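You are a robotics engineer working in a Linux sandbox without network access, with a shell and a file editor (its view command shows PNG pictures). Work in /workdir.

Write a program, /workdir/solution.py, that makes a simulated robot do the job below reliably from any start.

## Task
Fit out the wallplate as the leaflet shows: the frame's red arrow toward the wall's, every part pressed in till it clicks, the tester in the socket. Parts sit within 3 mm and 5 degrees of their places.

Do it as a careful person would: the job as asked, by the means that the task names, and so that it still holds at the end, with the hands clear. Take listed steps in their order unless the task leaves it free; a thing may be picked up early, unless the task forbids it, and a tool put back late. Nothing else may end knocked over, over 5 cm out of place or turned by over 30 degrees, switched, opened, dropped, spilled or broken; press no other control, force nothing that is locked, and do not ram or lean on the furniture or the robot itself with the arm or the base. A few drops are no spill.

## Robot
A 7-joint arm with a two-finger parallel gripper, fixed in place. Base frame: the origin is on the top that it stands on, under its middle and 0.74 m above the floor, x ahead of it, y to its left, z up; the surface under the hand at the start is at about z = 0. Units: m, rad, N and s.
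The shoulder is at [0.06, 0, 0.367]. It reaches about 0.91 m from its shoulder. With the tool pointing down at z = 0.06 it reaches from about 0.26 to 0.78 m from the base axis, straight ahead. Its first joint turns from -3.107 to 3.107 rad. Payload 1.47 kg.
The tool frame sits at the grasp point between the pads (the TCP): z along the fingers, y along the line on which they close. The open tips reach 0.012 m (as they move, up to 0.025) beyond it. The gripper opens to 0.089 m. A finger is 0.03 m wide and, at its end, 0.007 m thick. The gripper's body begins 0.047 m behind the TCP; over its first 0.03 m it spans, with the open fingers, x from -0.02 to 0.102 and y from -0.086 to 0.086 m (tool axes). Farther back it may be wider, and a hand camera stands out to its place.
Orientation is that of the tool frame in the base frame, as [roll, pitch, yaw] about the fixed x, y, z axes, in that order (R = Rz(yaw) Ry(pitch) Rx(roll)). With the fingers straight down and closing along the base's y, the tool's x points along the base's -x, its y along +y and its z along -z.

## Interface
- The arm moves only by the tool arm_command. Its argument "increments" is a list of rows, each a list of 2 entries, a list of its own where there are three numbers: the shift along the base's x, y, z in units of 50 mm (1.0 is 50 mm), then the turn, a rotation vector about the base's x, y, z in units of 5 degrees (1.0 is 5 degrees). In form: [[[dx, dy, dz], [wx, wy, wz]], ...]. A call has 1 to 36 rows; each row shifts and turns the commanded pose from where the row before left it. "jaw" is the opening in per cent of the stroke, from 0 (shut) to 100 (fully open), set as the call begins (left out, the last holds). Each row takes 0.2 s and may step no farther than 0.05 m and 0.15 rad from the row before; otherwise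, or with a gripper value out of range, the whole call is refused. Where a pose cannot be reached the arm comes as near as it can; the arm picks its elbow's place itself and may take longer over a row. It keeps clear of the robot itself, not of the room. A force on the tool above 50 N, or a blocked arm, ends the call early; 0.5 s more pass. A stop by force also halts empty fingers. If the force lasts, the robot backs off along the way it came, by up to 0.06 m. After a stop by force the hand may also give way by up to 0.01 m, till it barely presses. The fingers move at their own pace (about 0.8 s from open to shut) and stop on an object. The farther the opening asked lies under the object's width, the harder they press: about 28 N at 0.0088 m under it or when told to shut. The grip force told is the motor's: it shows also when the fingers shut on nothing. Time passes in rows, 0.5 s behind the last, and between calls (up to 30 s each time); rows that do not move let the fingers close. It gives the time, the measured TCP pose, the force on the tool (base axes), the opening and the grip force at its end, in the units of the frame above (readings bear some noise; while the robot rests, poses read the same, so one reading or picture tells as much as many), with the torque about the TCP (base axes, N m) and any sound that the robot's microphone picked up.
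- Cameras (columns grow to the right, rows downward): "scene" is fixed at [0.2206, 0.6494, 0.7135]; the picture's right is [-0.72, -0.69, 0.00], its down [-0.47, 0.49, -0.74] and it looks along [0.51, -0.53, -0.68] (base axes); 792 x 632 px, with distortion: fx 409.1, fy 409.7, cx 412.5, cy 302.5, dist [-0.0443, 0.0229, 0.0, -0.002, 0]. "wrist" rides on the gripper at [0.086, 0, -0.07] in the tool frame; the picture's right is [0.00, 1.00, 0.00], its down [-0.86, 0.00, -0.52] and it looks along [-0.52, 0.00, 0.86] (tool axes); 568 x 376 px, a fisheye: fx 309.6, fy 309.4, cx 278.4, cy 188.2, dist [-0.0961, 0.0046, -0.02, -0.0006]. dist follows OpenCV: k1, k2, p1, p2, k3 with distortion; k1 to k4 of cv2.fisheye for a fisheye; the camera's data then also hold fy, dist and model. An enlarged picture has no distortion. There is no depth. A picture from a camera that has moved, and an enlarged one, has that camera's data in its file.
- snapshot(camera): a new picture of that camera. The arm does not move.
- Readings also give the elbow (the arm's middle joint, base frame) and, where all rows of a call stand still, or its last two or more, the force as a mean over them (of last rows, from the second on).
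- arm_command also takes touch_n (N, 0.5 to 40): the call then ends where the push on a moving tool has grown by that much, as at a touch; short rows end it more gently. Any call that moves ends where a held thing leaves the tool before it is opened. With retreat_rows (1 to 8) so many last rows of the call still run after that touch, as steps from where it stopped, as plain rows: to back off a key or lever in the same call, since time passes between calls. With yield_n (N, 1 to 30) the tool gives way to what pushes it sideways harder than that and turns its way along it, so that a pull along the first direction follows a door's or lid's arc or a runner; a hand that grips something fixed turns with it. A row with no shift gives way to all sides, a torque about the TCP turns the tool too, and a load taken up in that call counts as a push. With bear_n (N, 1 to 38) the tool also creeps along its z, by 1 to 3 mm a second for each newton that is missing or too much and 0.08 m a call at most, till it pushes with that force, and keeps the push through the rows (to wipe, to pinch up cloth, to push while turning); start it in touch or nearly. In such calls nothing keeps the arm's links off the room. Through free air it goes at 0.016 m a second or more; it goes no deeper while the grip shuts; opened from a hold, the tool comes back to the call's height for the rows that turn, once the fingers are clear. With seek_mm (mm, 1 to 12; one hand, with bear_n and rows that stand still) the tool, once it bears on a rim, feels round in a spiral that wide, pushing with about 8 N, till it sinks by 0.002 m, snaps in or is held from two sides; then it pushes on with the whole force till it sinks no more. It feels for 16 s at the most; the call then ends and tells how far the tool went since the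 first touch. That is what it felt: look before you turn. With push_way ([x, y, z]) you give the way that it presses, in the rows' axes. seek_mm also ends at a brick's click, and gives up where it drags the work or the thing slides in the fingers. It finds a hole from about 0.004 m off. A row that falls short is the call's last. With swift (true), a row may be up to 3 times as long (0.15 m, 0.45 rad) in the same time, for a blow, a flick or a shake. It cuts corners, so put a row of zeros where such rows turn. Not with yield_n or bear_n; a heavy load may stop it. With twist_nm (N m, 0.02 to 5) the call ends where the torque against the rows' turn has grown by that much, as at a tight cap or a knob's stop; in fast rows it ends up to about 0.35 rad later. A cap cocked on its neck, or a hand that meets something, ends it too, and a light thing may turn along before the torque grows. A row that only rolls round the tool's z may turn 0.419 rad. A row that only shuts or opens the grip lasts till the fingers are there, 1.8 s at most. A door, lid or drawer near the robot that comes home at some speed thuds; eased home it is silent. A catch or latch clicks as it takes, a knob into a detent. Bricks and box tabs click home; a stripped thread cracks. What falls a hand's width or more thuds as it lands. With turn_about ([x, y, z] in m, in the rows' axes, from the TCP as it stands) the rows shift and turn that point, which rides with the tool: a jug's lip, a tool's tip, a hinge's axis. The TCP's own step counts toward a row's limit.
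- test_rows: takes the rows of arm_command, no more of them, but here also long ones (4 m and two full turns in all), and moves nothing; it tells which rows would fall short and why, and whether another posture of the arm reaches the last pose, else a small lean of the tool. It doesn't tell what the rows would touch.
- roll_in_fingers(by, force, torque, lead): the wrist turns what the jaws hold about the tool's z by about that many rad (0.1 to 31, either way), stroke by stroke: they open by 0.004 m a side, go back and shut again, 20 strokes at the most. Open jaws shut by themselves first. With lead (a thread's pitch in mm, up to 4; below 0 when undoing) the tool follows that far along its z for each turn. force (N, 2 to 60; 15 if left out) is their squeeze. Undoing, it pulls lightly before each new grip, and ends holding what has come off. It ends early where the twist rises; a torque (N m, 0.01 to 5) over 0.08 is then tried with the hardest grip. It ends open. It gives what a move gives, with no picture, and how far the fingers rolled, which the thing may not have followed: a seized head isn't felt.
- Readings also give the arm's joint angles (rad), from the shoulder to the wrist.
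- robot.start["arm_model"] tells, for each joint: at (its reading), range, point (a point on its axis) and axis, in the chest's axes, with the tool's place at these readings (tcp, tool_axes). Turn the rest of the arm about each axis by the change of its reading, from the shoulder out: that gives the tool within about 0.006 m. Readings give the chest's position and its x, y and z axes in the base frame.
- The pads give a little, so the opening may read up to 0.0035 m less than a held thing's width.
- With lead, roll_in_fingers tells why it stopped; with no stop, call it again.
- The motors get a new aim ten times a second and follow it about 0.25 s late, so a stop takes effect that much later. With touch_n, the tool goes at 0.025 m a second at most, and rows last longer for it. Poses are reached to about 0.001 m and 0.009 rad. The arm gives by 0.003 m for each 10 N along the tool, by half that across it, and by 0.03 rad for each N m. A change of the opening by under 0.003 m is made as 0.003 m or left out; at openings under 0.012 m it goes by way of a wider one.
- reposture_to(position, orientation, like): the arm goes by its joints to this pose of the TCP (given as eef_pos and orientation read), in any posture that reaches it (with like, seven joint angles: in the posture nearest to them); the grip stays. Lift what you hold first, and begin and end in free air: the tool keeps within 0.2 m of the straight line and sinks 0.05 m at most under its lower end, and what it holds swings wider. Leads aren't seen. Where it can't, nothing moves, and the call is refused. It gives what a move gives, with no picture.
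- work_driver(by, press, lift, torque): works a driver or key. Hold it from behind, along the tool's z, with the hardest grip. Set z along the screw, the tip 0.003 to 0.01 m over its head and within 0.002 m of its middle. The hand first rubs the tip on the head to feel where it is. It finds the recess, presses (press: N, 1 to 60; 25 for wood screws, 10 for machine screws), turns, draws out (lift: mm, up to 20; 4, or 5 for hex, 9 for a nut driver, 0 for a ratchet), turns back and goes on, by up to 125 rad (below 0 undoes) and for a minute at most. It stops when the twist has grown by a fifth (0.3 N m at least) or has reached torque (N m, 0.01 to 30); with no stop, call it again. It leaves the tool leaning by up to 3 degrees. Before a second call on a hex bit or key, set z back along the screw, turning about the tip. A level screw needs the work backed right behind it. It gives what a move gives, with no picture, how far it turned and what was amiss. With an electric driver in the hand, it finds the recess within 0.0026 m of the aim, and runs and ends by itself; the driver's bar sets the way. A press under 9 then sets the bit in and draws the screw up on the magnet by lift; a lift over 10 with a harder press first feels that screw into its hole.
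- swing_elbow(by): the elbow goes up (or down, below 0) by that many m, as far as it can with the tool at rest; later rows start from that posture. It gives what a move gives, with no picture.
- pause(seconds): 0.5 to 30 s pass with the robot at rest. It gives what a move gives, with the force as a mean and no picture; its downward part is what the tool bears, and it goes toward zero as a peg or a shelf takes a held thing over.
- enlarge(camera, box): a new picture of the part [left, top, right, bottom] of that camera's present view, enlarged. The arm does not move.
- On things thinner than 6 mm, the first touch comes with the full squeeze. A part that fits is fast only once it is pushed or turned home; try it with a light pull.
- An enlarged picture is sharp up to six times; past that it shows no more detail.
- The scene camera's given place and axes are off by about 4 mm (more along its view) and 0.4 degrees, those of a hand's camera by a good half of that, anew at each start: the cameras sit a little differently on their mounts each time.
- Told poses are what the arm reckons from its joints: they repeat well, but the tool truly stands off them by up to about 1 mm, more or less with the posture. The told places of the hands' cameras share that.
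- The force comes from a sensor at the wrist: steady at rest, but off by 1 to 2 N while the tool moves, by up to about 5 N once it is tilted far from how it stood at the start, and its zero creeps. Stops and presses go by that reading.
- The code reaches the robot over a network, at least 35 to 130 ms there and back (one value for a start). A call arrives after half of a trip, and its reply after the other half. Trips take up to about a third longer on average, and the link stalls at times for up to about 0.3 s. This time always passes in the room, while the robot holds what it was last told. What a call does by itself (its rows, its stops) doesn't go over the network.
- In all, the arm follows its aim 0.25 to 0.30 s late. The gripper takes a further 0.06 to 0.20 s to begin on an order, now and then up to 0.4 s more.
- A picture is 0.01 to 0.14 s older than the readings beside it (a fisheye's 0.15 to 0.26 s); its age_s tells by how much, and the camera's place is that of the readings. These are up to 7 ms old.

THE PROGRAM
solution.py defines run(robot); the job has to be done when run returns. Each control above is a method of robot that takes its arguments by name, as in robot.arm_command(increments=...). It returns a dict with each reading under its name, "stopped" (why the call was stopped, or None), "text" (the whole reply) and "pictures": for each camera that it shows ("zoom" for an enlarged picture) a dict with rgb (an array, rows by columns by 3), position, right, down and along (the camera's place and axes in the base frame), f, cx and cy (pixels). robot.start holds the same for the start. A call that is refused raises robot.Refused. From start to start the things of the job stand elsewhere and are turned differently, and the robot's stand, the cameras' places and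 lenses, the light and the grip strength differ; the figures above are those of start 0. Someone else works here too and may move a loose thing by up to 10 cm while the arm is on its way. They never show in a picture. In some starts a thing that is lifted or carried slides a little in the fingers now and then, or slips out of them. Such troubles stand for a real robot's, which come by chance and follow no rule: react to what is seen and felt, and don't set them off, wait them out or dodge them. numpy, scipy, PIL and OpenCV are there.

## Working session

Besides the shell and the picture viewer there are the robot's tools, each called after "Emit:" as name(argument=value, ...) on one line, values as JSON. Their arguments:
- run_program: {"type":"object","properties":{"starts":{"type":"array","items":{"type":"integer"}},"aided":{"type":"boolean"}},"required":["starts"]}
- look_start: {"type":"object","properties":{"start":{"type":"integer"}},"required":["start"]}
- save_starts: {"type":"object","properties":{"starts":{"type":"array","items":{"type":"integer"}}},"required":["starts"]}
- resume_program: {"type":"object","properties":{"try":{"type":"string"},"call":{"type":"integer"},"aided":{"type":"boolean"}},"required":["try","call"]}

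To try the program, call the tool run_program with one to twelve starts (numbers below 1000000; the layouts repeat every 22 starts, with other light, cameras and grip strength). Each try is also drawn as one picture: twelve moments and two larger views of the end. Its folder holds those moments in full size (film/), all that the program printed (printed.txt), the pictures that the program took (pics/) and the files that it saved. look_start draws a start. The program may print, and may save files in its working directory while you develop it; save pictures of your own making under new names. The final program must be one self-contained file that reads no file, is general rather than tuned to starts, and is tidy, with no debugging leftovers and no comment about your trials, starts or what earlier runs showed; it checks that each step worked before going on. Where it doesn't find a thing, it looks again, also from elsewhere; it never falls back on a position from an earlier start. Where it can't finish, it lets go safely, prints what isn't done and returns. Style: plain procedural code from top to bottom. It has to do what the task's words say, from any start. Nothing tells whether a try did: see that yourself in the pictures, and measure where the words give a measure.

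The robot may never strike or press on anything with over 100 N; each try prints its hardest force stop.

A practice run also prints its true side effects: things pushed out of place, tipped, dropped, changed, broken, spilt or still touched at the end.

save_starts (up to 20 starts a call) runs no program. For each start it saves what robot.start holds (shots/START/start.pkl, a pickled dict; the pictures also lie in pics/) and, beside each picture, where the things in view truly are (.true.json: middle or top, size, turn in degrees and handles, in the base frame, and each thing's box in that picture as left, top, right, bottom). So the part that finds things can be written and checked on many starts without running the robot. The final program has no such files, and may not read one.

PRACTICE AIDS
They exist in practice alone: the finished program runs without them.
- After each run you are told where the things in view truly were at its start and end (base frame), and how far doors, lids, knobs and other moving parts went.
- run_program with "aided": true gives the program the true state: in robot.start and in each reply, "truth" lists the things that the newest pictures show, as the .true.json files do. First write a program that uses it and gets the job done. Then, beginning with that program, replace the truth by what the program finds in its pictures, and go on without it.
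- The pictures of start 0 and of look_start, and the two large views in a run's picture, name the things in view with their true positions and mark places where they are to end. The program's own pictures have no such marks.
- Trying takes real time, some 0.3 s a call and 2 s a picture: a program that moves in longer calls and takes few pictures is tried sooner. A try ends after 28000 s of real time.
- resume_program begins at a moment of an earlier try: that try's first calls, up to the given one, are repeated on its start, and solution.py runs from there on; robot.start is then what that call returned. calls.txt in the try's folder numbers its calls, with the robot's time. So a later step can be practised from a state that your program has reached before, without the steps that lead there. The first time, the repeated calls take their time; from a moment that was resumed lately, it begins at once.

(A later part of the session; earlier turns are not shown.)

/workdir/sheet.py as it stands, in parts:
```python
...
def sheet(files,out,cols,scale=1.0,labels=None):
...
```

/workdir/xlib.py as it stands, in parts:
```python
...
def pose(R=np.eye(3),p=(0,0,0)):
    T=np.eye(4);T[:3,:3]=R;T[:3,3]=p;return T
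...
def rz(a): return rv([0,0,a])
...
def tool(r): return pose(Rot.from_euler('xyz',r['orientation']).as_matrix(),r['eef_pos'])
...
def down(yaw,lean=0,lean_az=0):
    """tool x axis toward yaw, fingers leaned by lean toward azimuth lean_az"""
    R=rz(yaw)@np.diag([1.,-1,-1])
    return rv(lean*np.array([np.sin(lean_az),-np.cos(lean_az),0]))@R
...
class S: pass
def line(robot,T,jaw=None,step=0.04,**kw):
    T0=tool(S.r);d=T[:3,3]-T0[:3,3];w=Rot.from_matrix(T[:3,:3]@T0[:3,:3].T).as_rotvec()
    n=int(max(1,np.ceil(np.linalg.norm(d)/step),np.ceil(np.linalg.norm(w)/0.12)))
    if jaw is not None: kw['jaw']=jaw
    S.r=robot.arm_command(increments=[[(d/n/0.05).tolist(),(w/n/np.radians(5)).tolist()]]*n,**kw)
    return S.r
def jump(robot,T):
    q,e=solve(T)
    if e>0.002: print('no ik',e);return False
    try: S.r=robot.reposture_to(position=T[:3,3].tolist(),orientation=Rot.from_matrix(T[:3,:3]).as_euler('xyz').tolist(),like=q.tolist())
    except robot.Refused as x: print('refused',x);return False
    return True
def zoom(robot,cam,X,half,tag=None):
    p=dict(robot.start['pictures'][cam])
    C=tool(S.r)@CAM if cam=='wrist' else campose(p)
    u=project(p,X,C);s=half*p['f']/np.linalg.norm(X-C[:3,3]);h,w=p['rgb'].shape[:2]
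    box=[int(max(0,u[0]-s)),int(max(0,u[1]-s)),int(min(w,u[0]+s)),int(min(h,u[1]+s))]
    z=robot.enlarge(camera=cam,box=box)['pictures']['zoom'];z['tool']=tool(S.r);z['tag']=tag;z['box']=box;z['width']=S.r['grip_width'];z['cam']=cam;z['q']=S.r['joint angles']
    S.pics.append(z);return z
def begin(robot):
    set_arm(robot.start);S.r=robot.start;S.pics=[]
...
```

```bash
cd /workdir && cat eng0.py dims.py dims3.py rect.py sheet.py; cat shots/0/pics/000_scene.true.json | head -150
```

```text
from xlib import *
MM=0.001
def prism(outline,z0,z1,paint,place=np.eye(4),taper=1.0):
    o=np.asarray(outline,float);n=len(o);c=o.mean(0)
    v=np.vstack([np.c_[o,np.full(n,z0)],np.c_[c+(o-c)*taper,np.full(n,z1)]])*MM
    v=v@place[:3,:3].T+place[:3,3]
    i=np.arange(n);j=(i+1)%n
    tri=np.vstack([np.c_[i,j,i+n],[[0,n//3 or 1,n-n//3-(n==3)*0-0 if n>3 else 2],[n,n+(n//3 or 1),2*n-n//3 if n>3 else n+2]]])
    N=np.cross(v[tri[:,1]]-v[tri[:,0]],v[tri[:,2]]-v[tri[:,0]]);N/=np.linalg.norm(N,axis=1,keepdims=True)
    N*=np.sign(((v[tri[:,0]]-v.mean(0))*N).sum(1))[:,None]
    return dict(v=v,n=N,d=(N*v[tri[:,0]]).sum(1),edges=v[np.vstack([np.c_[i,j],np.c_[i,j]+n,np.c_[i,i+n]])],paint=paint)
def rectangle(a,b,x=0,y=0): return [(x-a,y-b),(x+a,y-b),(x+a,y+b),(x-a,y+b)]
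def disc(r,x=0,y=0,n=16):
    a=np.arange(n)*2*np.pi/n;return np.c_[x+r*np.cos(a),y+r*np.sin(a)]
def block(x0,x1,y0,y1,z0,z1,paint): return prism([(x0,y0),(x1,y0),(x1,y1),(x0,y1)],z0,z1,paint)
def grille(a,b,xs,ys,z0,z1,paint):
    X=[-a,*xs,a];Y=[-b,*ys,b]
    return [block(X[i],X[i+1],-b,b,z0,z1,paint) for i in range(0,len(X),2)]+[block(X[0],X[-1],Y[i],Y[i+1],z0,z1,paint) for i in range(0,len(Y),2)]
SIDE=pose(rv([np.pi/2,0,0]))
def cast(solids,o,D):
    N=np.vstack([s['n'] for s in solids]);d=np.concatenate([s['d'] for s in solids])
    cnt=[len(s['d']) for s in solids];first=np.cumsum([0]+cnt[:-1]);own=np.repeat(np.arange(len(solids)),cnt)
    den=D@N.T;den[np.abs(den)<1e-9]=1e-9;t=(d-N@o)/den
    enter=np.where(den<0,t,-np.inf);a=np.maximum.reduceat(enter,first,1);b=np.minimum.reduceat(np.where(den>0,t,np.inf),first,1)
    a[(a>=b)|(a<=0)]=9;k=a.argmin(1);t=a[np.arange(len(D)),k]
    nrm=N[np.where(own==k[:,None],enter,-np.inf).argmax(1)]
    return t,np.where(t<9,k,-1),nrm
def samples(solids,step):
    E=np.vstack([s['edges'] for s in solids]);L=np.linalg.norm(E[:,1]-E[:,0],axis=1)
    n=np.where(L>0.0007,np.maximum(1,np.round(L/step)),0).astype(int);e=np.repeat(np.arange(len(E)),n)
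    f=np.concatenate([(np.arange(k)+0.5)/k for k in n if k])
    return e,f
def at(solids,e,f):
    E=np.vstack([s['edges'] for s in solids])[e];t=E[:,1]-E[:,0]
    return E[:,0]+f[:,None]*t,t/np.linalg.norm(t,axis=1,keepdims=True)
def visible(solids,o,X,tan):
    ray=X-o;dist=np.linalg.norm(ray,axis=1);s=np.cross(tan,ray);s*=0.00008/np.linalg.norm(s,axis=1,keepdims=True)
    out=[]
    for sg in (1,-1):
        D=ray+sg*s;out.append(cast(solids,o,D/np.linalg.norm(D,axis=1,keepdims=True)))
    (t1,k1,n1),(t2,k2,n2)=out;paint=np.array([x['paint'] for x in solids]+['none'])
    near=np.abs(np.minimum(t1,t2)-dist)<0.0008
    jump=np.abs(t1-t2)>0.002;col=paint[k1]!=paint[k2];crease=(n1*n2).sum(1)<0.6
    return near&(jump|col|crease),np.where(col,2,np.where(jump,1,0))
def search(p,img,u,tn,R):
    nr=np.c_[-tn[:,1],tn[:,0]];s=np.arange(-R-2,R+3)
    prof=0
    for a in (-2,0,2):
        m=(u[:,None]+s[None,:,None]*nr[:,None]+a*tn[:,None]).astype(np.float32)
        prof=prof+cv2.remap(img,m[...,0],m[...,1],cv2.INTER_LINEAR,borderMode=cv2.BORDER_REPLICATE)/3
    g=np.linalg.norm(prof[:,2:]-prof[:,:-2],axis=2);s=s[1:-1]
    pk=(g[:,1:-1]>=g[:,2:])&(g[:,1:-1]>=g[:,:-2])
    k=(pk*np.sqrt(g[:,1:-1])*np.exp(-0.5*(s[1:-1]/(0.8*R))**2)).argmax(1)+1;i=np.arange(len(u))
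    a,b,c=g[i,k-1],g[i,k],g[i,k+1]
    off=s[k]+np.clip(0.5*(a-c)/(a-2*b+c-1e-6),-1,1)
    h,w=img.shape[:2];ins=(u>3).all(1)&(u[:,0]<w-4)&(u[:,1]<h-4)
    return off,nr,b*ins*pk[i,k-1]
def tf(T,X): return X@T[:3,:3].T+T[:3,3]
def delta(v): return pose(rv(v[3:]),v[:3])
def inv(T): return np.linalg.inv(T)
from eng0 import *
from scipy.optimize import least_squares
from sheet import sheet
import sys
def measure(pics,build,par,fixed,T,step=0.002,Rs=(24,14,8,5,3,3),mink=0,out='tmp/a.png',camfix=np.zeros(6),freecam=False,sig=(0.0007,0.003)):
    names=[k for k in par if k not in fixed];par=dict(par);n=len(pics)
    imgs=[cv2.GaussianBlur(p['rgb'].astype(np.float32),(0,0),0.8) for p in pics]
    x=np.zeros(12+6*n+len(names))
    p0=np.array([par[k] for k in names])
    def un(x):
        P=dict(par);P.update(zip(names,p0+x[12+6*n:]));T1=T@delta(x[:6]*1e-3)
        return P,T1,[campose(p)@delta(camfix+x[6:12]*1e-3)@delta(x[12+6*i:18+6*i]*1e-3) for i,p in enumerate(pics)]
    for it,R in enumerate(Rs):
        P,T1,Cs=un(x);M=build(**P);e,f=samples(M,step);X,tan=at(M,e,f);obs=[]
        for p,C,img in zip(pics,Cs,imgs):
            ok,kind=visible(M,(inv(T1)@C)[:3,3],X,tan);ok&=kind>=mink
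            u=project(p,tf(T1,X[ok]),C);t=project(p,tf(T1,X[ok]+1e-4*tan[ok]),C)-u;t/=np.linalg.norm(t,axis=1,keepdims=True)
            off,nr,g=search(p,img,u,t,R);k=g>5
            obs.append((e[ok][k],f[ok][k],(u+off[:,None]*nr)[k],nr[k]))
        def res(x):
            P,T1,Cs=un(x);M=build(**P);r=[]
            for p,C,(e,f,u,nr) in zip(pics,Cs,obs):
                q=((project(p,tf(T1,at(M,e,f)[0]),C)-u)*nr).sum(1);s=max(0.4,R/5)
                r.append(q/np.sqrt(q*q+s*s)*0.7*np.sqrt(np.sqrt(1+(q/s)**2*0.02)))
            v=x[12:12+6*n].reshape(n,6)*1e-3/np.repeat(sig,3)
            return np.concatenate(r+[v.ravel(),x[6:12]/(3 if freecam else 0.001),x[12+6*n:]/(0.05 if it<2 else 3),x[:6]*1e-3])
        x=least_squares(res,x,max_nfev=12,diff_step=None).x
    P,T1,Cs=un(x);M=build(**P);ims=[]
    for p,C,(e,f,u,nr) in zip(pics,Cs,obs):
        im=cv2.resize(p['rgb'][:,:,::-1],None,fx=1,fy=1);w=project(p,tf(T1,at(M,e,f)[0]),C);q=((w-u)*nr).sum(1)
        for a,b in zip(w,q): cv2.circle(im,tuple(np.round(a*16).astype(int)),20,(0,255,0) if abs(b)<1 else (0,0,255),-1,cv2.LINE_AA,4)
        ims.append(im);print('  view med %.2f'%np.median(np.abs(q)),end='')
    sheet(ims[:4],out,4,0.85)
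    print('\n',{k:round(float(v),2) for k,v in P.items()});print(' pose',T1[:3,3].round(4),Rot.from_matrix(T1[:3,:3]).as_euler('xyz',degrees=True).round(2),'cam',x[6:12].round(2))
    print(' per view',x[12:12+6*n].reshape(n,6).std(0).round(2))
    return P,T1,camfix+x[6:12]*1e-3
A=pickle.load(open('runs/007_start18/pics.pkl','rb'));B=pickle.load(open('runs/008_start7/pics.pkl','rb'))
def by(P,*t): return [p for p in P if p['tag'] in t]
def frame(a,x0,x1,y0,y1,y2,t,h,ay0,ay1,ax):
    xs=[-x1,-x0,x0,x1];ys=[-y2,-y1,-y0,y0,y1,y2]
    return grille(a,a,xs,ys,-t,0,'grey')+grille(48,48,xs,ys,-h,-t,'grey')+[prism([(-ax,ay0),(ax,ay0),(0,ay1)],0,0.05,'red')]
def wall(a,b,o,i,t,ay0,ay1,ax,dy):
    return [block(-a,-o,-b+dy,b+dy,-t,0,'white'),block(o,a,-b+dy,b+dy,-t,0,'white'),block(-a,a,o,b+dy,-t,0,'white'),block(-a,a,-b+dy,-o,-t,0,'white')]+grille(o,o,[-i,i],[-i,i],-53,0,'yellow')+[block(-o,o,-o,o,-57,-53,'yellow'),prism([(-ax,ay0),(ax,ay0),(0,ay1)],0,0.05,'red')]
def cover(a,x0,x1,y,t,h):
    return grille(a,a,[-x1,-x0,x0,x1],[-y,y],-t,0,'white')+grille(a,a,[-58,58],[-58,58],-h,-t,'white')
def module(bx,by,bz,hx,hy,hz,tx,ty,tz,sx,sz,sr,sh=0.3,pr=0,pz=0):
    M=[block(-bx,bx,-by,by,-bz,0,'dark'),block(-hx,hx,-hy,hy,0,hz,'head'),block(-tx,tx,-ty,ty,0,tz,'head')]
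    M+=[prism(disc(sr,s*sx,-sz,12),-by-sh,by+sh,'brass',SIDE) for s in (1,-1)]
    if pr: M.append(prism(disc(pr),hz,pz,'brass'))
    return M
def lying(c,yaw,tilt=85,zc=-6): return pose(rz(np.radians(yaw))@rv([np.radians(tilt),0,0]),c)@pose(p=[0,0,-zc*1e-3])
if __name__=='__main__':
    P,T,cf=measure(by(A,'frame'),frame,dict(a=56,x0=4.2,x1=45.8,y0=10.7,y1=13.7,y2=35.1,t=2.5,h=12.5,ay0=40,ay1=50,ax=5.7),['h'],pose(rz(np.radians(89)),[0.476,0.387,0.0125]),step=0.003,freecam=True,Rs=(10,6,4,3,2))
    measure(by(A,'wall'),wall,dict(a=90,b=82.5,o=49.6,i=48,t=12,ay0=66,ay1=80,ax=8,dy=0),[],pose(rz(np.radians(-135)),[0.4246,0.1133,0.057]),step=0.004,camfix=cf,out='tmp/b.png',Rs=(10,6,4,3,2))
    measure(by(A,'cover'),cover,dict(a=62,x0=3.2,x1=46.8,y=37,t=3,h=11),[],pose(rz(np.radians(-31)),[0.331,-0.047,0.011]),step=0.003,camfix=cf,out='tmp/c.png',Rs=(8,6,4,3,2))
    mp=dict(bx=20.5,by=10.4,bz=21,hx=21.5,hy=12,hz=9,tx=23.5,ty=7,tz=1.6,sx=11,sz=12,sr=2.5)
    measure(by(A,'red'),module,mp,[],lying([0.271,0.284,0.011],24),step=0.0015,camfix=cf,out='tmp/d.png')
    sheet(['tmp/a.png','tmp/b.png','tmp/c.png','tmp/d.png'],'tmp/e.png',1,0.9)
import eng0,dims
from dims2 import *
import itertools
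from scipy.spatial import ConvexHull
_topo={}
def hull(points,paint,key):
    v=np.asarray(points,float)*MM
    if key not in _topo:
        h=ConvexHull(v);eq=h.equations
        _,first=np.unique(eq.round(4)*[1,1,1,0]+0.0,axis=0,return_index=True)
        E=[np.delete(h.simplices[i],k) for i in range(len(eq)) for k,j in enumerate(h.neighbors[i]) if j>i and eq[i,:3]@eq[j,:3]<0.9999]
        _topo[key]=(eq[first,:3],np.array(E))
    N,E=_topo[key]
    return dict(v=v,n=N,d=(v@N.T).max(0),edges=v[E],paint=paint)
def soft(a,b,z0,z1,c,paint):
    pts=[np.array(s)*(np.array([a,b,(z1-z0)/2])-c*(1-np.eye(3)[k]))+[0,0,(z0+z1)/2] for s in itertools.product((1,-1),repeat=3) for k in range(3)]
    return hull(pts,paint,'soft')
def module(bx,by,bz,hx,hy,hz,tx,ty,tz,sx,sz,sr,c,ch,sh=0.3,pr=0,pz=0,kx=0,ky=0,kz=0):
    M=[soft(bx,by,-bz,1,c,'dark'),soft(hx,hy,0,hz,ch,'head'),block(-tx,tx,-ty,ty,0,tz,'head')]
    M+=[prism(disc(sr,s*sx,-sz,12),-by-sh,by+sh,'brass',SIDE) for s in (1,-1)]
    if pr: M.append(prism(disc(pr),hz,pz,'brass'))
    if kx: M.append(block(-kx,kx,-ky,ky,hz-1,kz,'head'))
    return M
def tester(bx,by,z0,z1,nx,ny,nf,px,py,pm,pr,pl,sx,s0,sp,sw,lx,lr,c):
    M=[soft(bx,by,z0,z1,c,'orange'),prism([(nx,0),(nf,ny),(-nf,ny),(-nx,0),(-nf,-ny),(nf,-ny)],0,z0+1,'orange')]
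    M+=[prism(disc(pr,x,y,12),-pl,0,'brass') for x,y in ((-px,py),(0,pm),(px,py))]
    M+=[block(-sx,sx,-by-0.1,by+0.1,s0+k*sp-sw,s0+k*sp+sw,'dark') for k in (-1,0,1)]
    M+=[prism(disc(lr,x*lx,0,12),z1,z1+0.8,'red') for x in (-1,0,1)]
    return M
def knob(r0,r1,h1,r2,h): return [prism(disc(r0,n=24),0,h1,'white',taper=r1/r0),prism(disc(r2,n=24),h1,h,'white')]
if __name__=='__main__':
    cf=np.array([-0.53,-0.33,-0.19,3.43,-1.51,-0.88])*1e-3
    measure(by(A,'wall'),wall2,dict(a=100,b=82.5,o=49.6,ay0=66,ay1=80,ax=8,dy=0),['dy'],pose(rz(np.radians(-135)),[0.4246,0.1133,0.057]),step=0.004,camfix=cf,out='tmp/b.png',Rs=(14,10,6,4,3,2),mink=2,sig=(0.0002,0.001))
    mp=dict(bx=20.5,by=10.2,bz=22,hx=21,hy=11.8,hz=8.6,tx=23.4,ty=6.85,tz=1.5,sx=11,sz=13,sr=2.5,c=0.5,ch=0.5)
    measure(by(A,'red'),module,dict(mp,c=0.01,ch=0.01),['sx','c','ch'],lying([0.271,0.284,0.011],24),step=0.0015,camfix=cf,Rs=(24,14,8,4,3))
    measure(by(A,'white'),module,dict(mp,kx=20,ky=11,kz=9.6),['sx','by','hy'],lying([0.36,0.22,0.011],47),step=0.0015,camfix=cf,mink=1,Rs=(24,14,8,4,3))
    measure(by(A,'yellow'),module,dict(mp,pr=7.5,pz=10),['sx','by','hy'],lying([0.596,0.266,0.011],-132),step=0.0015,camfix=cf,mink=1,Rs=(24,14,8,4,3))
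    measure(by(A,'knob'),knob,dict(r0=10,r1=9.7,h1=13.5,r2=9,h=15),['h'],pose(p=[0.278,0.072,0]),step=0.0015,camfix=cf,mink=0,out='tmp/c.png',Rs=(14,8,4,3))
    P,T,cg=measure(by(B,'blue','bluelow')[:4]+by(B,'bluelow')[1:],module,dict(mp,pr=3,pz=19),['sx','by','hy'],lying([0.357,0.233,0.012],-128,zc=-1.5),step=0.0015,freecam=True,mink=1,Rs=(24,14,8,4,3))
    measure(by(B,'tester','testerlow')[1:],tester,dict(bx=19,by=11,z0=9,z1=45,nx=17.5,ny=8.5,nf=10,px=9.5,py=0,pm=3,pr=2,pl=19,sx=12,s0=27,sp=5,sw=1,lx=10,lr=2.5,c=1.7),['bx'],lying([0.421,0.302,0.011],127,90,13.5),step=0.0015,camfix=cg,out='tmp/d.png',Rs=(14,8,4,3))
    measure(by(B,'stand'),stand,dict(a=28,b=20,h=32,x1=19,y1=10,d=9,x2=13,y2=6),[],pose(rz(np.radians(-135)),[0.268,-0.007,0.032]),step=0.0015,camfix=cg,out='tmp/a.png',Rs=(30,30,20,14,8,5,3,3),sig=(0.0003,0.001))
    sheet(['tmp/a.png','tmp/b.png','tmp/d.png'],'tmp/e.png',1,0.8)
from xlib import *
def rect(p,F,xr,yr,s,grid=0.01,C=None,lab=True):
    """picture p on plane z=0 of frame F; s px per m"""
    xs=np.arange(xr[0],xr[1],1/s);ys=np.arange(yr[0],yr[1],1/s)
    X,Y=np.meshgrid(xs,ys);P=np.stack([X,Y,0*X],-1)@F[:3,:3].T+F[:3,3]
    u=project(p,P,C).astype(np.float32)
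    im=cv2.remap(np.ascontiguousarray(p['rgb'][:,:,::-1]),u[...,0],u[...,1],cv2.INTER_CUBIC)
    if grid:
        o=im.copy()
        for g in np.arange(np.ceil(xr[0]/grid),xr[1]/grid):
            x=int(round((g*grid-xr[0])*s));cv2.line(o,(x,0),(x,len(ys)),(255,255,0) if g else (0,0,255),1)
        for g in np.arange(np.ceil(yr[0]/grid),yr[1]/grid):
            y=int(round((g*grid-yr[0])*s));cv2.line(o,(0,y),(len(xs),y),(255,255,0) if g else (0,0,255),1)
        im=cv2.addWeighted(im,0.7,o,0.3,0)
        for g in np.arange(np.ceil(xr[0]/grid),xr[1]/grid):
            if g%2==0: cv2.putText(im,'%d'%round(g*grid*1000),(int((g*grid-xr[0])*s)-8,12),0,0.38,(0,255,255),1)
        for g in np.arange(np.ceil(yr[0]/grid),yr[1]/grid):
            if g%2==0: cv2.putText(im,'%d'%round(g*grid*1000),(0,int((g*grid-yr[0])*s)+4),0,0.38,(0,255,255),1)
    return im
import cv2,sys,numpy as np
def sheet(files,out,cols,scale=1.0,labels=None):
    ims=[cv2.imread(f) if isinstance(f,str) else f for f in files]
    ims=[cv2.resize(i,None,fx=scale,fy=scale,interpolation=cv2.INTER_AREA if scale<1 else cv2.INTER_CUBIC) for i in ims]
    h=max(i.shape[0] for i in ims);w=max(i.shape[1] for i in ims)
    rows=(len(ims)+cols-1)//cols
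    S=np.zeros((rows*h,cols*w,3),np.uint8)
    for k,i in enumerate(ims):
        r,c=divmod(k,cols);S[r*h:r*h+i.shape[0],c*w:c*w+i.shape[1]]=i
        if labels: cv2.putText(S,str(labels[k]),(c*w+4,r*h+18),0,0.6,(0,255,255),2)
    cv2.imwrite(out,S)
{"time_s": 0.0, "things": [{"name": "grey support frame", "centre": [0.365, 0.366, 0.006], "size": [0.112, 0.112, 0.012], "yaw": 55.0, "tilt": 0, "foot_top_z": [0.0, 0.013], "box": [428, 443, 509, 520]}, {"name": "white switch module", "centre": [0.636, 0.323, 0.011], "size": [0.047, 0.024, 0.03], "yaw": 151.0, "tilt": 85, "foot_top_z": [-0.002, 0.024], "box": [368, 365, 387, 390]}, {"name": "white switch module", "centre": [0.276, 0.04, 0.011], "size": [0.047, 0.024, 0.03], "yaw": -78.0, "tilt": 85, "foot_top_z": [-0.002, 0.024], "box": [588, 381, 610, 407]}, {"name": "blue dimmer module", "centre": [0.567, 0.091, 0.012], "size": [0.047, 0.024, 0.041], "yaw": -8.0, "tilt": 85, "foot_top_z": [-0.002, 0.025], "box": [459, 325, 478, 333]}, {"name": "yellow bell push module", "centre": [0.678, 0.219, 0.011], "size": [0.047, 0.024, 0.032], "yaw": 82.0, "tilt": 85, "foot_top_z": [-0.002, 0.024], "box": [388, 329, 410, 351]}, {"name": "black aerial module", "centre": [0.539, 0.566, 0.012], "size": [0.047, 0.024, 0.04], "yaw": -22.0, "tilt": 85, "foot_top_z": [-0.002, 0.025], "box": [295, 477, 323, 512]}, {"name": "red socket module", "centre": [0.328, 0.244, 0.011], "size": [0.047, 0.024, 0.03], "yaw": 116.0, "tilt": 85, "foot_top_z": [-0.002, 0.024], "box": [512, 429, 534, 460]}, {"name": "white cover plate", "centre": [0.384, -0.144, 0.006], "size": [0.124, 0.124, 0.011], "yaw": -81.0, "tilt": 0, "foot_top_z": [0.0, 0.011], "box": [556, 298, 621, 351]}, {"name": "white dimmer knob", "centre": [0.376, 0.048, 0.008], "size": [0.02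, 0.02, 0.015], "yaw": 77.0, "tilt": 0, "foot_top_z": [0.0, 0.015], "box": [548, 365, 558, 376]}, {"name": "orange socket tester", "centre": [0.277, 0.179, 0.011], "size": [0.038, 0.022, 0.065], "yaw": -176.0, "tilt": 90, "foot_top_z": [0.0, 0.022], "box": [548, 423, 578, 459]}, {"name": "leaflet", "centre": [0.709, -0.02, 0.133], "size": [0.42, 0.193, 0.265], "yaw": -137.0, "tilt": 0, "foot_top_z": [0.0, 0.265], "box": [370, 186, 550, 313]}, {"name": "blue adaptor", "centre": [0.255, -0.184, 0.021], "size": [0.034, 0.034, 0.043], "yaw": -135.0, "tilt": 0, "foot_top_z": [0.0, 0.043], "box": [640, 327, 660, 348]}, {"name": "pressure gauge", "centre": [0.202, -0.117, 0.023], "size": [0.053, 0.053, 0.046], "yaw": -135.0, "tilt": 0, "foot_top_z": [0.0, 0.046], "box": [653, 349, 683, 378]}, {"name": "long brown pipe", "centre": [0.202, -0.237, 0.043], "size": [0.025, 0.025, 0.085], "yaw": -135.0, "tilt": 0, "foot_top_z": [0.0, 0.085], "box": [672, 313, 701, 346]}, {"name": "short brown pipe", "centre": [0.149, -0.184, 0.026], "size": [0.025, 0.025, 0.052], "yaw": -135.0, "tilt": 0, "foot_top_z": [0.0, 0.052], "box": [690, 348, 713, 372]}]}
```

View /workdir/start0/pics/000_scene.png

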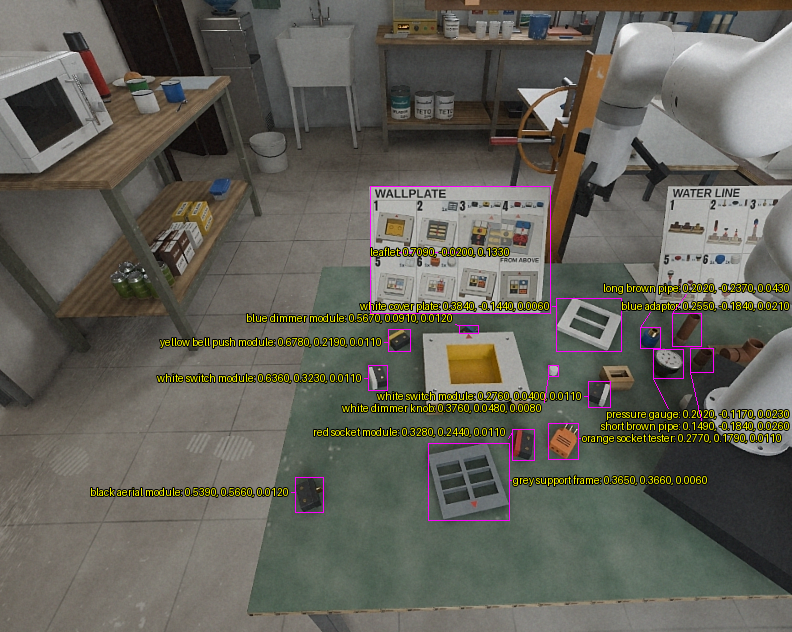

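```bash
cd /workdir && ls runs runs/007_start18 runs/007_start18/* | head -90; cat x3.py; python3 -c "
import pickle
s=pickle.load(open('shots/0/start.pkl','rb'))
print(s.keys()); print(s['text']); print(s['arm_model'])"
```

```text
runs/007_start18/calls.txt
runs/007_start18/film.png
runs/007_start18/pics.pkl
runs/007_start18/printed.txt
runs/007_start18/solution.py

runs:
002_start1
004_start0
005_start10
005_start11
005_start12
005_start13
005_start14
005_start16
005_start2
005_start21
005_start4
005_start6
005_start7
005_start8
006_start5
007_start18
008_start7

runs/007_start18:
calls.txt
film
film.png
pics
pics.pkl
printed.txt
solution.py

runs/007_start18/film:
00_0s.png
01_16s.png
02_33s.png
03_49s.png
04_69s.png
05_88s.png
06_99s.png
07_120s.png
08_143s.png
09_170s.png
10_209s.png
11_242s.png

runs/007_start18/pics:
000_scene.json
000_scene.png
000_wrist.json
000_wrist.png
005_zoom.json
005_zoom.png
009_zoom.json
009_zoom.png
015_zoom.json
015_zoom.png
019_zoom.json
019_zoom.png
024_zoom.json
024_zoom.png
029_zoom.json
029_zoom.png
035_zoom.json
035_zoom.png
040_zoom.json
040_zoom.png
045_zoom.json
045_zoom.png
050_zoom.json
050_zoom.png
055_zoom.json
055_zoom.png
060_zoom.json
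060_zoom.png
065_zoom.json
065_zoom.png
070_zoom.json
070_zoom.png
075_zoom.json
075_zoom.png
080_zoom.json
080_zoom.png
085_zoom.json
085_zoom.png
090_zoom.json
090_zoom.png
095_zoom.json
def run(robot):
    begin(robot)
    up=tool(S.r);up[2,3]=0.36;line(robot,up)
    def view(name,X,half,T):
        U=T.copy();U[2,3]=max(0.22,U[2,3])
        if not jump(robot,U): return
        line(robot,T)
        zoom(robot,'wrist',np.array(X),half,name)
        line(robot,U)
    # survey, camera looking straight down
    for az,r in ((-40,0.3),(-10,0.3),(30,0.3),(70,0.3),(0,0.5),(25,0.55),(50,0.5)):
        a=np.radians(az);R=down(a+np.pi,np.radians(31),a+np.pi)
        T=pose(R,[0.06+r*np.cos(a),r*np.sin(a),0.42]);T[:3,3]-=R@CAM[:3,3]
        if jump(robot,T):
            p=robot.snapshot(camera='wrist')['pictures']['wrist'];p.update(tag='survey',cam='wrist',tool=tool(S.r));S.pics.append(p)
            print(az,r,S.r['joint angles'])
    for name,X,half,h in (('tester',[0.421,0.302,0.011],0.045,0.09),('blue',[0.357,0.233,0.012],0.035,0.09)):
        for yaw in (20,110,200,290):
            T=pose(down(np.radians(yaw)),np.array(X)+[0,0,h]);T[:3,3]-=T[:3,0]*0.0
            view(name,X,half,T)
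    p=robot.start['pictures']['scene'];C=campose(p)
    d=C[:3,:3]@[((1262-673)/0.85-p['cx'])/p['f'],(305/0.85-p['cy'])/p['f'],1];X=C[:3,3]+d*(0.035-C[2,3])/d[2];print('stand',X)
    for yaw in (110,150,200,250,290):
        T=pose(down(np.radians(yaw)),X+[0,0,0.11]);T[:3,3]-=T[:3,0]*(0.07 if yaw in(150,250) else 0.0)
        view('stand',X,0.06,T)
    for name,X in (('tester',[0.421,0.302,0.011]),('wall',[0.52,0.16,0.03])): zoom(robot,'scene',np.array(X),0.05 if name=='tester' else 0.13,'s'+name)
    # low views of the tester's ends and the blue face
    for name,X,azs in (('tester',[0.421,0.302,0.011],(37,217)),('blue',[0.357,0.233,0.012],(142,322))):
        for az in azs:
            a=np.radians(az);R=down(a+np.pi,np.radians(30),a);T=pose(R,np.array(X)-R[:,2]*0.12)
            view(name+'low',X,0.04,T)
    pickle.dump(S.pics,open('pics.pkl','wb'))
dict_keys(['stopped', 'text', 't', 'eef_pos', 'orientation', 'contact_force', 'moment', 'grip_width', 'grasp_force', 'joint angles', 'elbow', 'chest position', 'chest axes', 'pictures', 'arm_model'])
t: 0.0
eef_pos: [0.4535, -0.0937, 0.3305]
orientation: [3.141, 0.0, -3.14]
contact_force: [0.0, 0.0, 0.0]
moment: [0.0, 0.0, 0.0]
grip_width: 0.0888
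grasp_force: 0.0
joint angles: [-1.784, -0.939, 1.175, 2.19, 0.845, 1.482, 2.21]
elbow: [0.1549, 0.209, 0.556]
chest position: [-0.0, 0.0, 0.367]
chest axes: [[1.0, 0.0004, 0.0], [-0.0004, 1.0, 0.0], [0.0, 0.0, 1.0]]
{'at': [-1.78338, -0.93969, 1.17391, 2.18969, 0.84474, 1.48231, 2.21028], 'range': [[-3.05433, 3.05433], [-2.02458, 2.05949], [-3.05433, 3.05433], [-0.05236, 3.15905], [-3.05433, 3.05433], [-1.65806, 3.10669], [-3.05433, 3.05433]], 'point': [[0.06, 0.0, 0.0], [0.06, 0.0, 0.0], [0.1099, 0.2312, 0.1729], [0.1547, 0.2093, 0.1893], [0.408, -0.033, 0.2104], [0.408, -0.033, 0.2104], [0.4536, -0.0938, 0.1134]], 'axis': [[0.0, 0.0, 1.0], [0.9775, -0.211, 0.0], [0.1704, 0.7892, 0.5901], [0.4928, 0.4504, -0.7446], [0.5962, -0.798, -0.0881], [0.8011, 0.5985, 0.0005], [0.0005, 0.0002, -1.0]], 'slides': [False, False, False, False, False, False, False], 'tcp': [0.4537, -0.0938, -0.0364], 'tool_axes': [[-1.0, -0.0021, -0.0005], [-0.0021, 1.0, 0.0002], [0.0005, 0.0002, -1.0]]}
```

```bash
cd /workdir && python3 -c "
import json
for t in json.load(open('shots/18/pics/000_scene.true.json'))['things']: print(t['name'],t['centre'],t['yaw'],t['tilt'])"
cat > x4.py <<'EOF'
def tipz(w): return 0.012+np.sqrt(0.055**2-(w/2-0.009)**2)-0.04204
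def say(tag):
    r=S.r;print(tag,'|',r['text'].replace('\n',' ; ').split('joint angles')[0],'|',[ (k,v) for k,v in r.items() if k not in ('text','pictures','truth','chest position','chest axes','t','eef_pos','orientation','contact_force','moment','grip_width','grasp_force','joint angles','elbow',"joints allow a turn about the tool's z of")])
def still(robot,n=5,**kw):
    S.r=robot.arm_command(increments=[[[0,0,0],[0,0,0]]]*n,**kw);return S.r
def up(T,h): return pose(p=[0,0,h])@T
WALL=pose(rz(np.radians(-135)),[0.4238,0.1133,0.0545])
def thing(robot,name):
    p=robot.snapshot(camera='scene')
    return [t for t in p['truth'] if name in t['name']]
def run(robot):
    begin(robot)
    u=tool(S.r);u[2,3]=0.3;line(robot,u)
    t=thing(robot,'frame')[0];print(t)
    F=pose(rz(np.radians(t['yaw'])),t['centre'][:2]+[0.0124])
    G=pose(down(0),[0.025,0,-0.009+tipz(0.0276)])
    jump(robot,up(F@G,0.15));line(robot,up(F@G,0.04),jaw=40);say('pre')
    zoom(robot,'wrist',F[:3,3],0.08,'pre')
    line(robot,F@G,touch_n=5);say('down')
    still(robot,jaw=0);say('grip')
    line(robot,up(F@G,0.15));say('lift')
    P=WALL@pose(p=[0,0,0.0025])@G
    jump(robot,up(P,0.1));line(robot,up(P,0.02));say('over')
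    zoom(robot,'wrist',WALL[:3,3],0.09,'over')
    line(robot,up(P,-0.002),touch_n=4,step=0.005);say('touch')
    print(P[:3,3])
    still(robot,bear_n=10,seek_mm=4);say('seek');print(S.r['text'])
    still(robot,n=15,bear_n=20);say('bear')
    zoom(robot,'wrist',WALL[:3,3],0.09,'in')
    still(robot,jaw=40);say('open')
    line(robot,up(P,0.05));print(thing(robot,'frame'))
    still(robot,jaw=0)
    Q=WALL@pose(down(0),[0,0,0.0025+tipz(0)])
    line(robot,up(Q,0.01));line(robot,up(Q,-0.01),touch_n=3);say('touch2')
    for n in (6,10,15,20,30):
        still(robot,n=10,bear_n=n);say('press %d'%n)
    line(robot,up(Q,0.1));print(thing(robot,'frame'))
    zoom(robot,'wrist',WALL[:3,3],0.09,'done')
    pickle.dump(S.pics,open('pics.pkl','wb'))
EOF
cat xlib.py x4.py > solution.py
```

```text
grey support frame [0.476, 0.387, 0.006] 89.0 0
white switch module [0.36, 0.22, 0.011] 47.0 85
white switch module [0.285, -0.192, 0.011] 162.0 85
blue dimmer module [0.23, 0.153, 0.012] -38.0 85
yellow bell push module [0.596, 0.266, 0.011] -132.0 85
black aerial module [0.613, 0.138, 0.012] 11.0 85
red socket module [0.271, 0.284, 0.011] 24.0 85
white cover plate [0.331, -0.047, 0.006] -31.0 0
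white dimmer knob [0.278, 0.072, 0.008] 25.0 0
orange socket tester [0.164, 0.05, 0.011] -40.0 90
leaflet [0.673, -0.02, 0.133] -133.0 0
```

Emit:
run_program(starts=[18], aided=true)

```text
start 18: the program ran to its end; ended at 62 s after 29 calls; force stops 0; side effects: none; picture: runs/009_start18/film.png
truly, at the start (base frame, m): grey support frame middle [0.476, 0.387, 0.006], turned 89.0 degrees; white switch module middle [0.36, 0.22, 0.011], turned 47.0 degrees; white switch module middle [0.285, -0.192, 0.011], turned 162.0 degrees; blue dimmer module middle [0.23, 0.153, 0.012], turned -38.0 degrees; yellow bell push module middle [0.596, 0.266, 0.011], turned -132.0 degrees; black aerial module middle [0.613, 0.138, 0.012], turned 11.0 degrees; red socket module middle [0.271, 0.284, 0.011], turned 24.0 degrees; white cover plate middle [0.331, -0.047, 0.006], turned -31.0 degrees; white dimmer knob middle [0.278, 0.072, 0.008], turned 25.0 degrees; orange socket tester middle [0.164, 0.05, 0.011], turned -40.0 degrees; leaflet middle [0.673, -0.02, 0.133], turned -133.0 degrees
truly, at the end (base frame, m): grey support frame middle [0.424, 0.113, 0.049], turned -135.0 degrees; white switch module middle [0.36, 0.22, 0.011], turned 47.0 degrees; white switch module middle [0.285, -0.192, 0.011], turned 162.0 degrees; blue dimmer module middle [0.23, 0.153, 0.012], turned -38.0 degrees; yellow bell push module middle [0.596, 0.266, 0.011], turned -132.0 degrees; black aerial module middle [0.613, 0.138, 0.012], turned 11.0 degrees; red socket module middle [0.271, 0.284, 0.011], turned 24.0 degrees; white cover plate middle [0.331, -0.047, 0.006], turned -31.0 degrees; white dimmer knob middle [0.278, 0.072, 0.008], turned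 25.0 degrees; orange socket tester middle [0.164, 0.05, 0.011], turned -40.0 degrees; leaflet middle [0.673, -0.02, 0.133], turned -133.0 degrees; pressure gauge middle [0.131, -0.187, 0.023], turned -135.0 degrees
ct_force: [-0.3, -0.4, -0.2] ; mean force: [-0.24, -0.35, -0.06] ; moment: [0.06, -0.05, 0.01] ; grip_width: 0.0351 ; grasp_force: 0.1 ;  | [('stopped', None), ('mean force', [-0.24, -0.35, -0.06])]
[{'name': 'grey support frame', 'centre': [0.424, 0.113, 0.049], 'size': [0.112, 0.112, 0.012], 'yaw': -135.0, 'tilt': 0, 'foot_top_z': [0.043, 0.055]}]
touch2 | t: 47.6 ; eef_pos: [0.4233, 0.113, 0.0795] ; orientation: [3.14, -0.003, -2.355] ; contact_force: [-0.7, 0.0, 0.8] ; moment: [0.0, -0.03, 0.02] ; grip_width: 0.0 ; grasp_force: 20.7 ;  | [('stopped', "stopped in row 1: the force on the tool changed by as much as was asked; the commanded pose now lies on the row's line, as far along as the tool got"), ('stopped in row 1', "the force on the tool changed by as much as was asked; the commanded pose now lies on the row's line, as far along as the tool got")]
press 6 | t: 50.2 ; eef_pos: [0.4233, 0.1129, 0.0794] ; orientation: [3.14, -0.003, -2.355] ; contact_force: [-2.6, -0.7, 5.6] ; mean force: [-2.58, -0.7, 5.79] ; moment: [-0.02, -0.01, 0.03] ; grip_width: 0.0 ; grasp_force: 21.4 ;  | [('stopped', None), ('mean force', [-2.58, -0.7, 5.79])]
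press 10 | t: 52.9 ; eef_pos: [0.4234, 0.1129, 0.0794] ; orientation: [3.14, -0.003, -2.355] ; contact_force: [-4.5, -1.4, 10.9] ; mean force: [-4.17, -1.14, 9.99] ; moment: [-0.01, 0.04, 0.02] ; grip_width: 0.0 ; grasp_force: 21.7 ;  | [('stopped', None), ('mean force', [-4.17, -1.14, 9.99])]
press 15 | t: 55.5 ; eef_pos: [0.4234, 0.1129, 0.0794] ; orientation: [3.14, -0.003, -2.355] ; contact_force: [-5.6, -1.5, 13.7] ; mean force: [-5.95, -1.67, 14.66] ; moment: [-0.04, 0.06, 0.03] ; grip_width: 0.0 ; grasp_force: 22.2 ;  | [('stopped', None), ('mean force', [-5.95, -1.67, 14.66])]
press 20 | t: 58.1 ; eef_pos: [0.4234, 0.1129, 0.0794] ; orientation: [3.14, -0.003, -2.355] ; contact_force: [-8.5, -2.4, 21.5] ; mean force: [-8.0, -2.28, 20.05] ; moment: [-0.06, 0.15, 0.02] ; grip_width: 0.0 ; grasp_force: 21.7 ;  | [('stopped', None), ('mean force', [-8.0, -2.28, 20.05])]
press 30 | t: 60.7 ; eef_pos: [0.4235, 0.1129, 0.0793] ; orientation: [3.14, -0.003, -2.355] ; contact_force: [-11.5, -3.4, 29.6] ; mean force: [-11.6, -3.41, 29.52] ; moment: [-0.07, 0.21, 0.03] ; grip_width: 0.0 ; grasp_force: 22.6 ;  | [('stopped', None), ('mean force', [-11.6, -3.41, 29.52])]
[{'name': 'grey support frame', 'centre': [0.424, 0.113, 0.049], 'size': [0.112, 0.112, 0.012], 'yaw': -135.0, 'tilt': 0, 'foot_top_z': [0.043, 0.055]}]
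```

```bash
cd /workdir && cut -c1-420 runs/009_start18/printed.txt | head -32; python3 -c "
from sheet import sheet;import glob
sheet(sorted(glob.glob('runs/009_start18/pics/*zoom.png')),'tmp/a.png',4,0.7)"
```

```text
{'name': 'grey support frame', 'centre': [0.476, 0.387, 0.006], 'size': [0.112, 0.112, 0.012], 'yaw': 89.0, 'tilt': 0, 'foot_top_z': [0.0, 0.013]}
pre | t: 5.3 ; eef_pos: [0.4759, 0.4122, 0.0683] ; orientation: [-3.142, 0.002, 1.553] ; contact_force: [-0.3, 0.2, -0.2] ; moment: [-0.03, -0.04, 0.01] ; grip_width: 0.0351 ; grasp_force: 0.0 ;  | [('stopped', None)]
down | t: 7.6 ; eef_pos: [0.4773, 0.4121, 0.028] ; orientation: [-3.142, 0.002, 1.553] ; contact_force: [-0.5, -0.3, -0.1] ; moment: [0.04, -0.08, 0.02] ; grip_width: 0.0351 ; grasp_force: 0.0 ;  | [('stopped', None)]
grip | t: 9.6 ; eef_pos: [0.477, 0.4117, 0.0279] ; orientation: [-3.142, 0.0, 1.553] ; contact_force: [-0.2, -0.1, -0.1] ; mean force: [-0.36, -0.26, -0.09] ; moment: [0.02, -0.04, 0.01] ; grip_width: 0.0273 ; grasp_force: 27.2 ;  | [('stopped', None), ('mean force', [-0.36, -0.26, -0.09])]
lift | t: 11.2 ; eef_pos: [0.4767, 0.4117, 0.1789] ; orientation: [-3.142, 0.002, 1.553] ; contact_force: [-0.4, -0.3, -0.6] ; moment: [0.05, -0.05, 0.01] ; grip_width: 0.0273 ; grasp_force: 27.5 ;  | [('stopped', None)]
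over | t: 17.0 ; eef_pos: [0.406, 0.0952, 0.0925] ; orientation: [3.141, 0.0, -2.356] ; contact_force: [0.0, -0.3, -0.5] ; moment: [0.02, 0.0, 0.0] ; grip_width: 0.0273 ; grasp_force: 28.1 ;  | [('stopped', None)]
touch | t: 18.7 ; eef_pos: [0.4067, 0.0958, 0.0718] ; orientation: [3.141, 0.0, -2.356] ; contact_force: [0.1, -0.1, 0.7] ; moment: [0.01, -0.03, 0.02] ; grip_width: 0.0273 ; grasp_force: 27.9 ;  | [('stopped', None)]
[0.40612233 0.09562233 0.07275015]
seek | t: 35.9 ; eef_pos: [0.408, 0.096, 0.0706] ; orientation: [3.138, 0.0, -2.36] ; contact_force: [-4.7, 5.0, 6.8] ; mean force: [-0.7, 0.33, 7.42] ; moment: [0.1, 0.15, 0.33] ; grip_width: 0.0273 ; grasp_force: 27.3 ;  | [('stopped', None), ('mean force', [-0.7, 0.33, 7.42]), ('the tool went since the first touch', [0.0009, 0.0001, -0.0008])]
t: 35.9
eef_pos: [0.408, 0.096, 0.0706]
orientation: [3.138, 0.0, -2.36]
contact_force: [-4.7, 5.0, 6.8]
mean force: [-0.7, 0.33, 7.42]
moment: [0.1, 0.15, 0.33]
grip_width: 0.0273
grasp_force: 27.3
joint angles: [0.297, 0.284, -0.021, 2.63, 0.04, 0.23, 2.597]
elbow: [0.187, 0.0379, 0.6341]
joints allow a turn about the tool's z of: [1.222, -6.283]
the tool went since the first touch: [0.0009, 0.0001, -0.0008]
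chest position: [-0.0, 0.0001, 0.3669]
chest axes: [[1.0, 0.0, 0.0001], [0.0, 1.0, 0.0], [-0.0001, 0.0, 1.0]]
bear | t: 39.6 ; eef_pos: [0.4073, 0.0962, 0.0695] ; orientation: [3.137, 0.004, -2.362] ; contact_force: [-9.3, 4.8, 19.3] ; mean force: [-10.44, 4.44, 18.88] ; moment: [-0.06, 0.35, 0.32] ; grip_width: 0.0275 ; grasp_force: 27.9 ;  | [('stopped', None), ('mean force', [-10.44, 4.44, 18.88]), ('heard', 'snap')]
open | t: 42.1 ; eef_pos: [0.4073, 0.0963, 0.0695] ; orientation: [3.137, 0.004, -2.362] ; contact_force: [-0.3, -0.4, -0.2] ; mean force: [-0.24, -0.35, -0.06] ; moment: [0.06, -0.05, 0.01] ; grip_width: 0.0351 ; grasp_force: 0.1 ;  | [('stopped', None), ('mean force', [-0.24, -0.35, -0.06])]
[{'name': 'grey support frame', 'centre': [0.424, 0.113, 0.049], 'size': [0.112, 0.112, 0.012], 'yaw': -135.0, 'tilt': 0, 'foot_top_z': [0.043, 0.055]}]
touch2 | t: 47.6 ; eef_pos: [0.4233, 0.113, 0.0795] ; orientation: [3.14, -0.003, -2.355] ; contact_force: [-0.7, 0.0, 0.8] ; moment: [0.0, -0.03, 0.02] ; grip_width: 0.0 ; grasp_force: 20.7 ;  | [('stopped', "stopped in row 1: the force on the tool changed by as much as was asked; the commanded pose now lies on the row's line, as far along as the tool got"), ('stopped in row 1', "the force on the tool changed by as 
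press 6 | t: 50.2 ; eef_pos: [0.4233, 0.1129, 0.0794] ; orientation: [3.14, -0.003, -2.355] ; contact_force: [-2.6, -0.7, 5.6] ; mean force: [-2.58, -0.7, 5.79] ; moment: [-0.02, -0.01, 0.03] ; grip_width: 0.0 ; grasp_force: 21.4 ;  | [('stopped', None), ('mean force', [-2.58, -0.7, 5.79])]
press 10 | t: 52.9 ; eef_pos: [0.4234, 0.1129, 0.0794] ; orientation: [3.14, -0.003, -2.355] ; contact_force: [-4.5, -1.4, 10.9] ; mean force: [-4.17, -1.14, 9.99] ; moment: [-0.01, 0.04, 0.02] ; grip_width: 0.0 ; grasp_force: 21.7 ;  | [('stopped', None), ('mean force', [-4.17, -1.14, 9.99])]
press 15 | t: 55.5 ; eef_pos: [0.4234, 0.1129, 0.0794] ; orientation: [3.14, -0.003, -2.355] ; contact_force: [-5.6, -1.5, 13.7] ; mean force: [-5.95, -1.67, 14.66] ; moment: [-0.04, 0.06, 0.03] ; grip_width: 0.0 ; grasp_force: 22.2 ;  | [('stopped', None), ('mean force', [-5.95, -1.67, 14.66])]
press 20 | t: 58.1 ; eef_pos: [0.4234, 0.1129, 0.0794] ; orientation: [3.14, -0.003, -2.355] ; contact_force: [-8.5, -2.4, 21.5] ; mean force: [-8.0, -2.28, 20.05] ; moment: [-0.06, 0.15, 0.02] ; grip_width: 0.0 ; grasp_force: 21.7 ;  | [('stopped', None), ('mean force', [-8.0, -2.28, 20.05])]
press 30 | t: 60.7 ; eef_pos: [0.4235, 0.1129, 0.0793] ; orientation: [3.14, -0.003, -2.355] ; contact_force: [-11.5, -3.4, 29.6] ; mean force: [-11.6, -3.41, 29.52] ; moment: [-0.07, 0.21, 0.03] ; grip_width: 0.0 ; grasp_force: 22.6 ;  | [('stopped', None), ('mean force', [-11.6, -3.41, 29.52])]
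```

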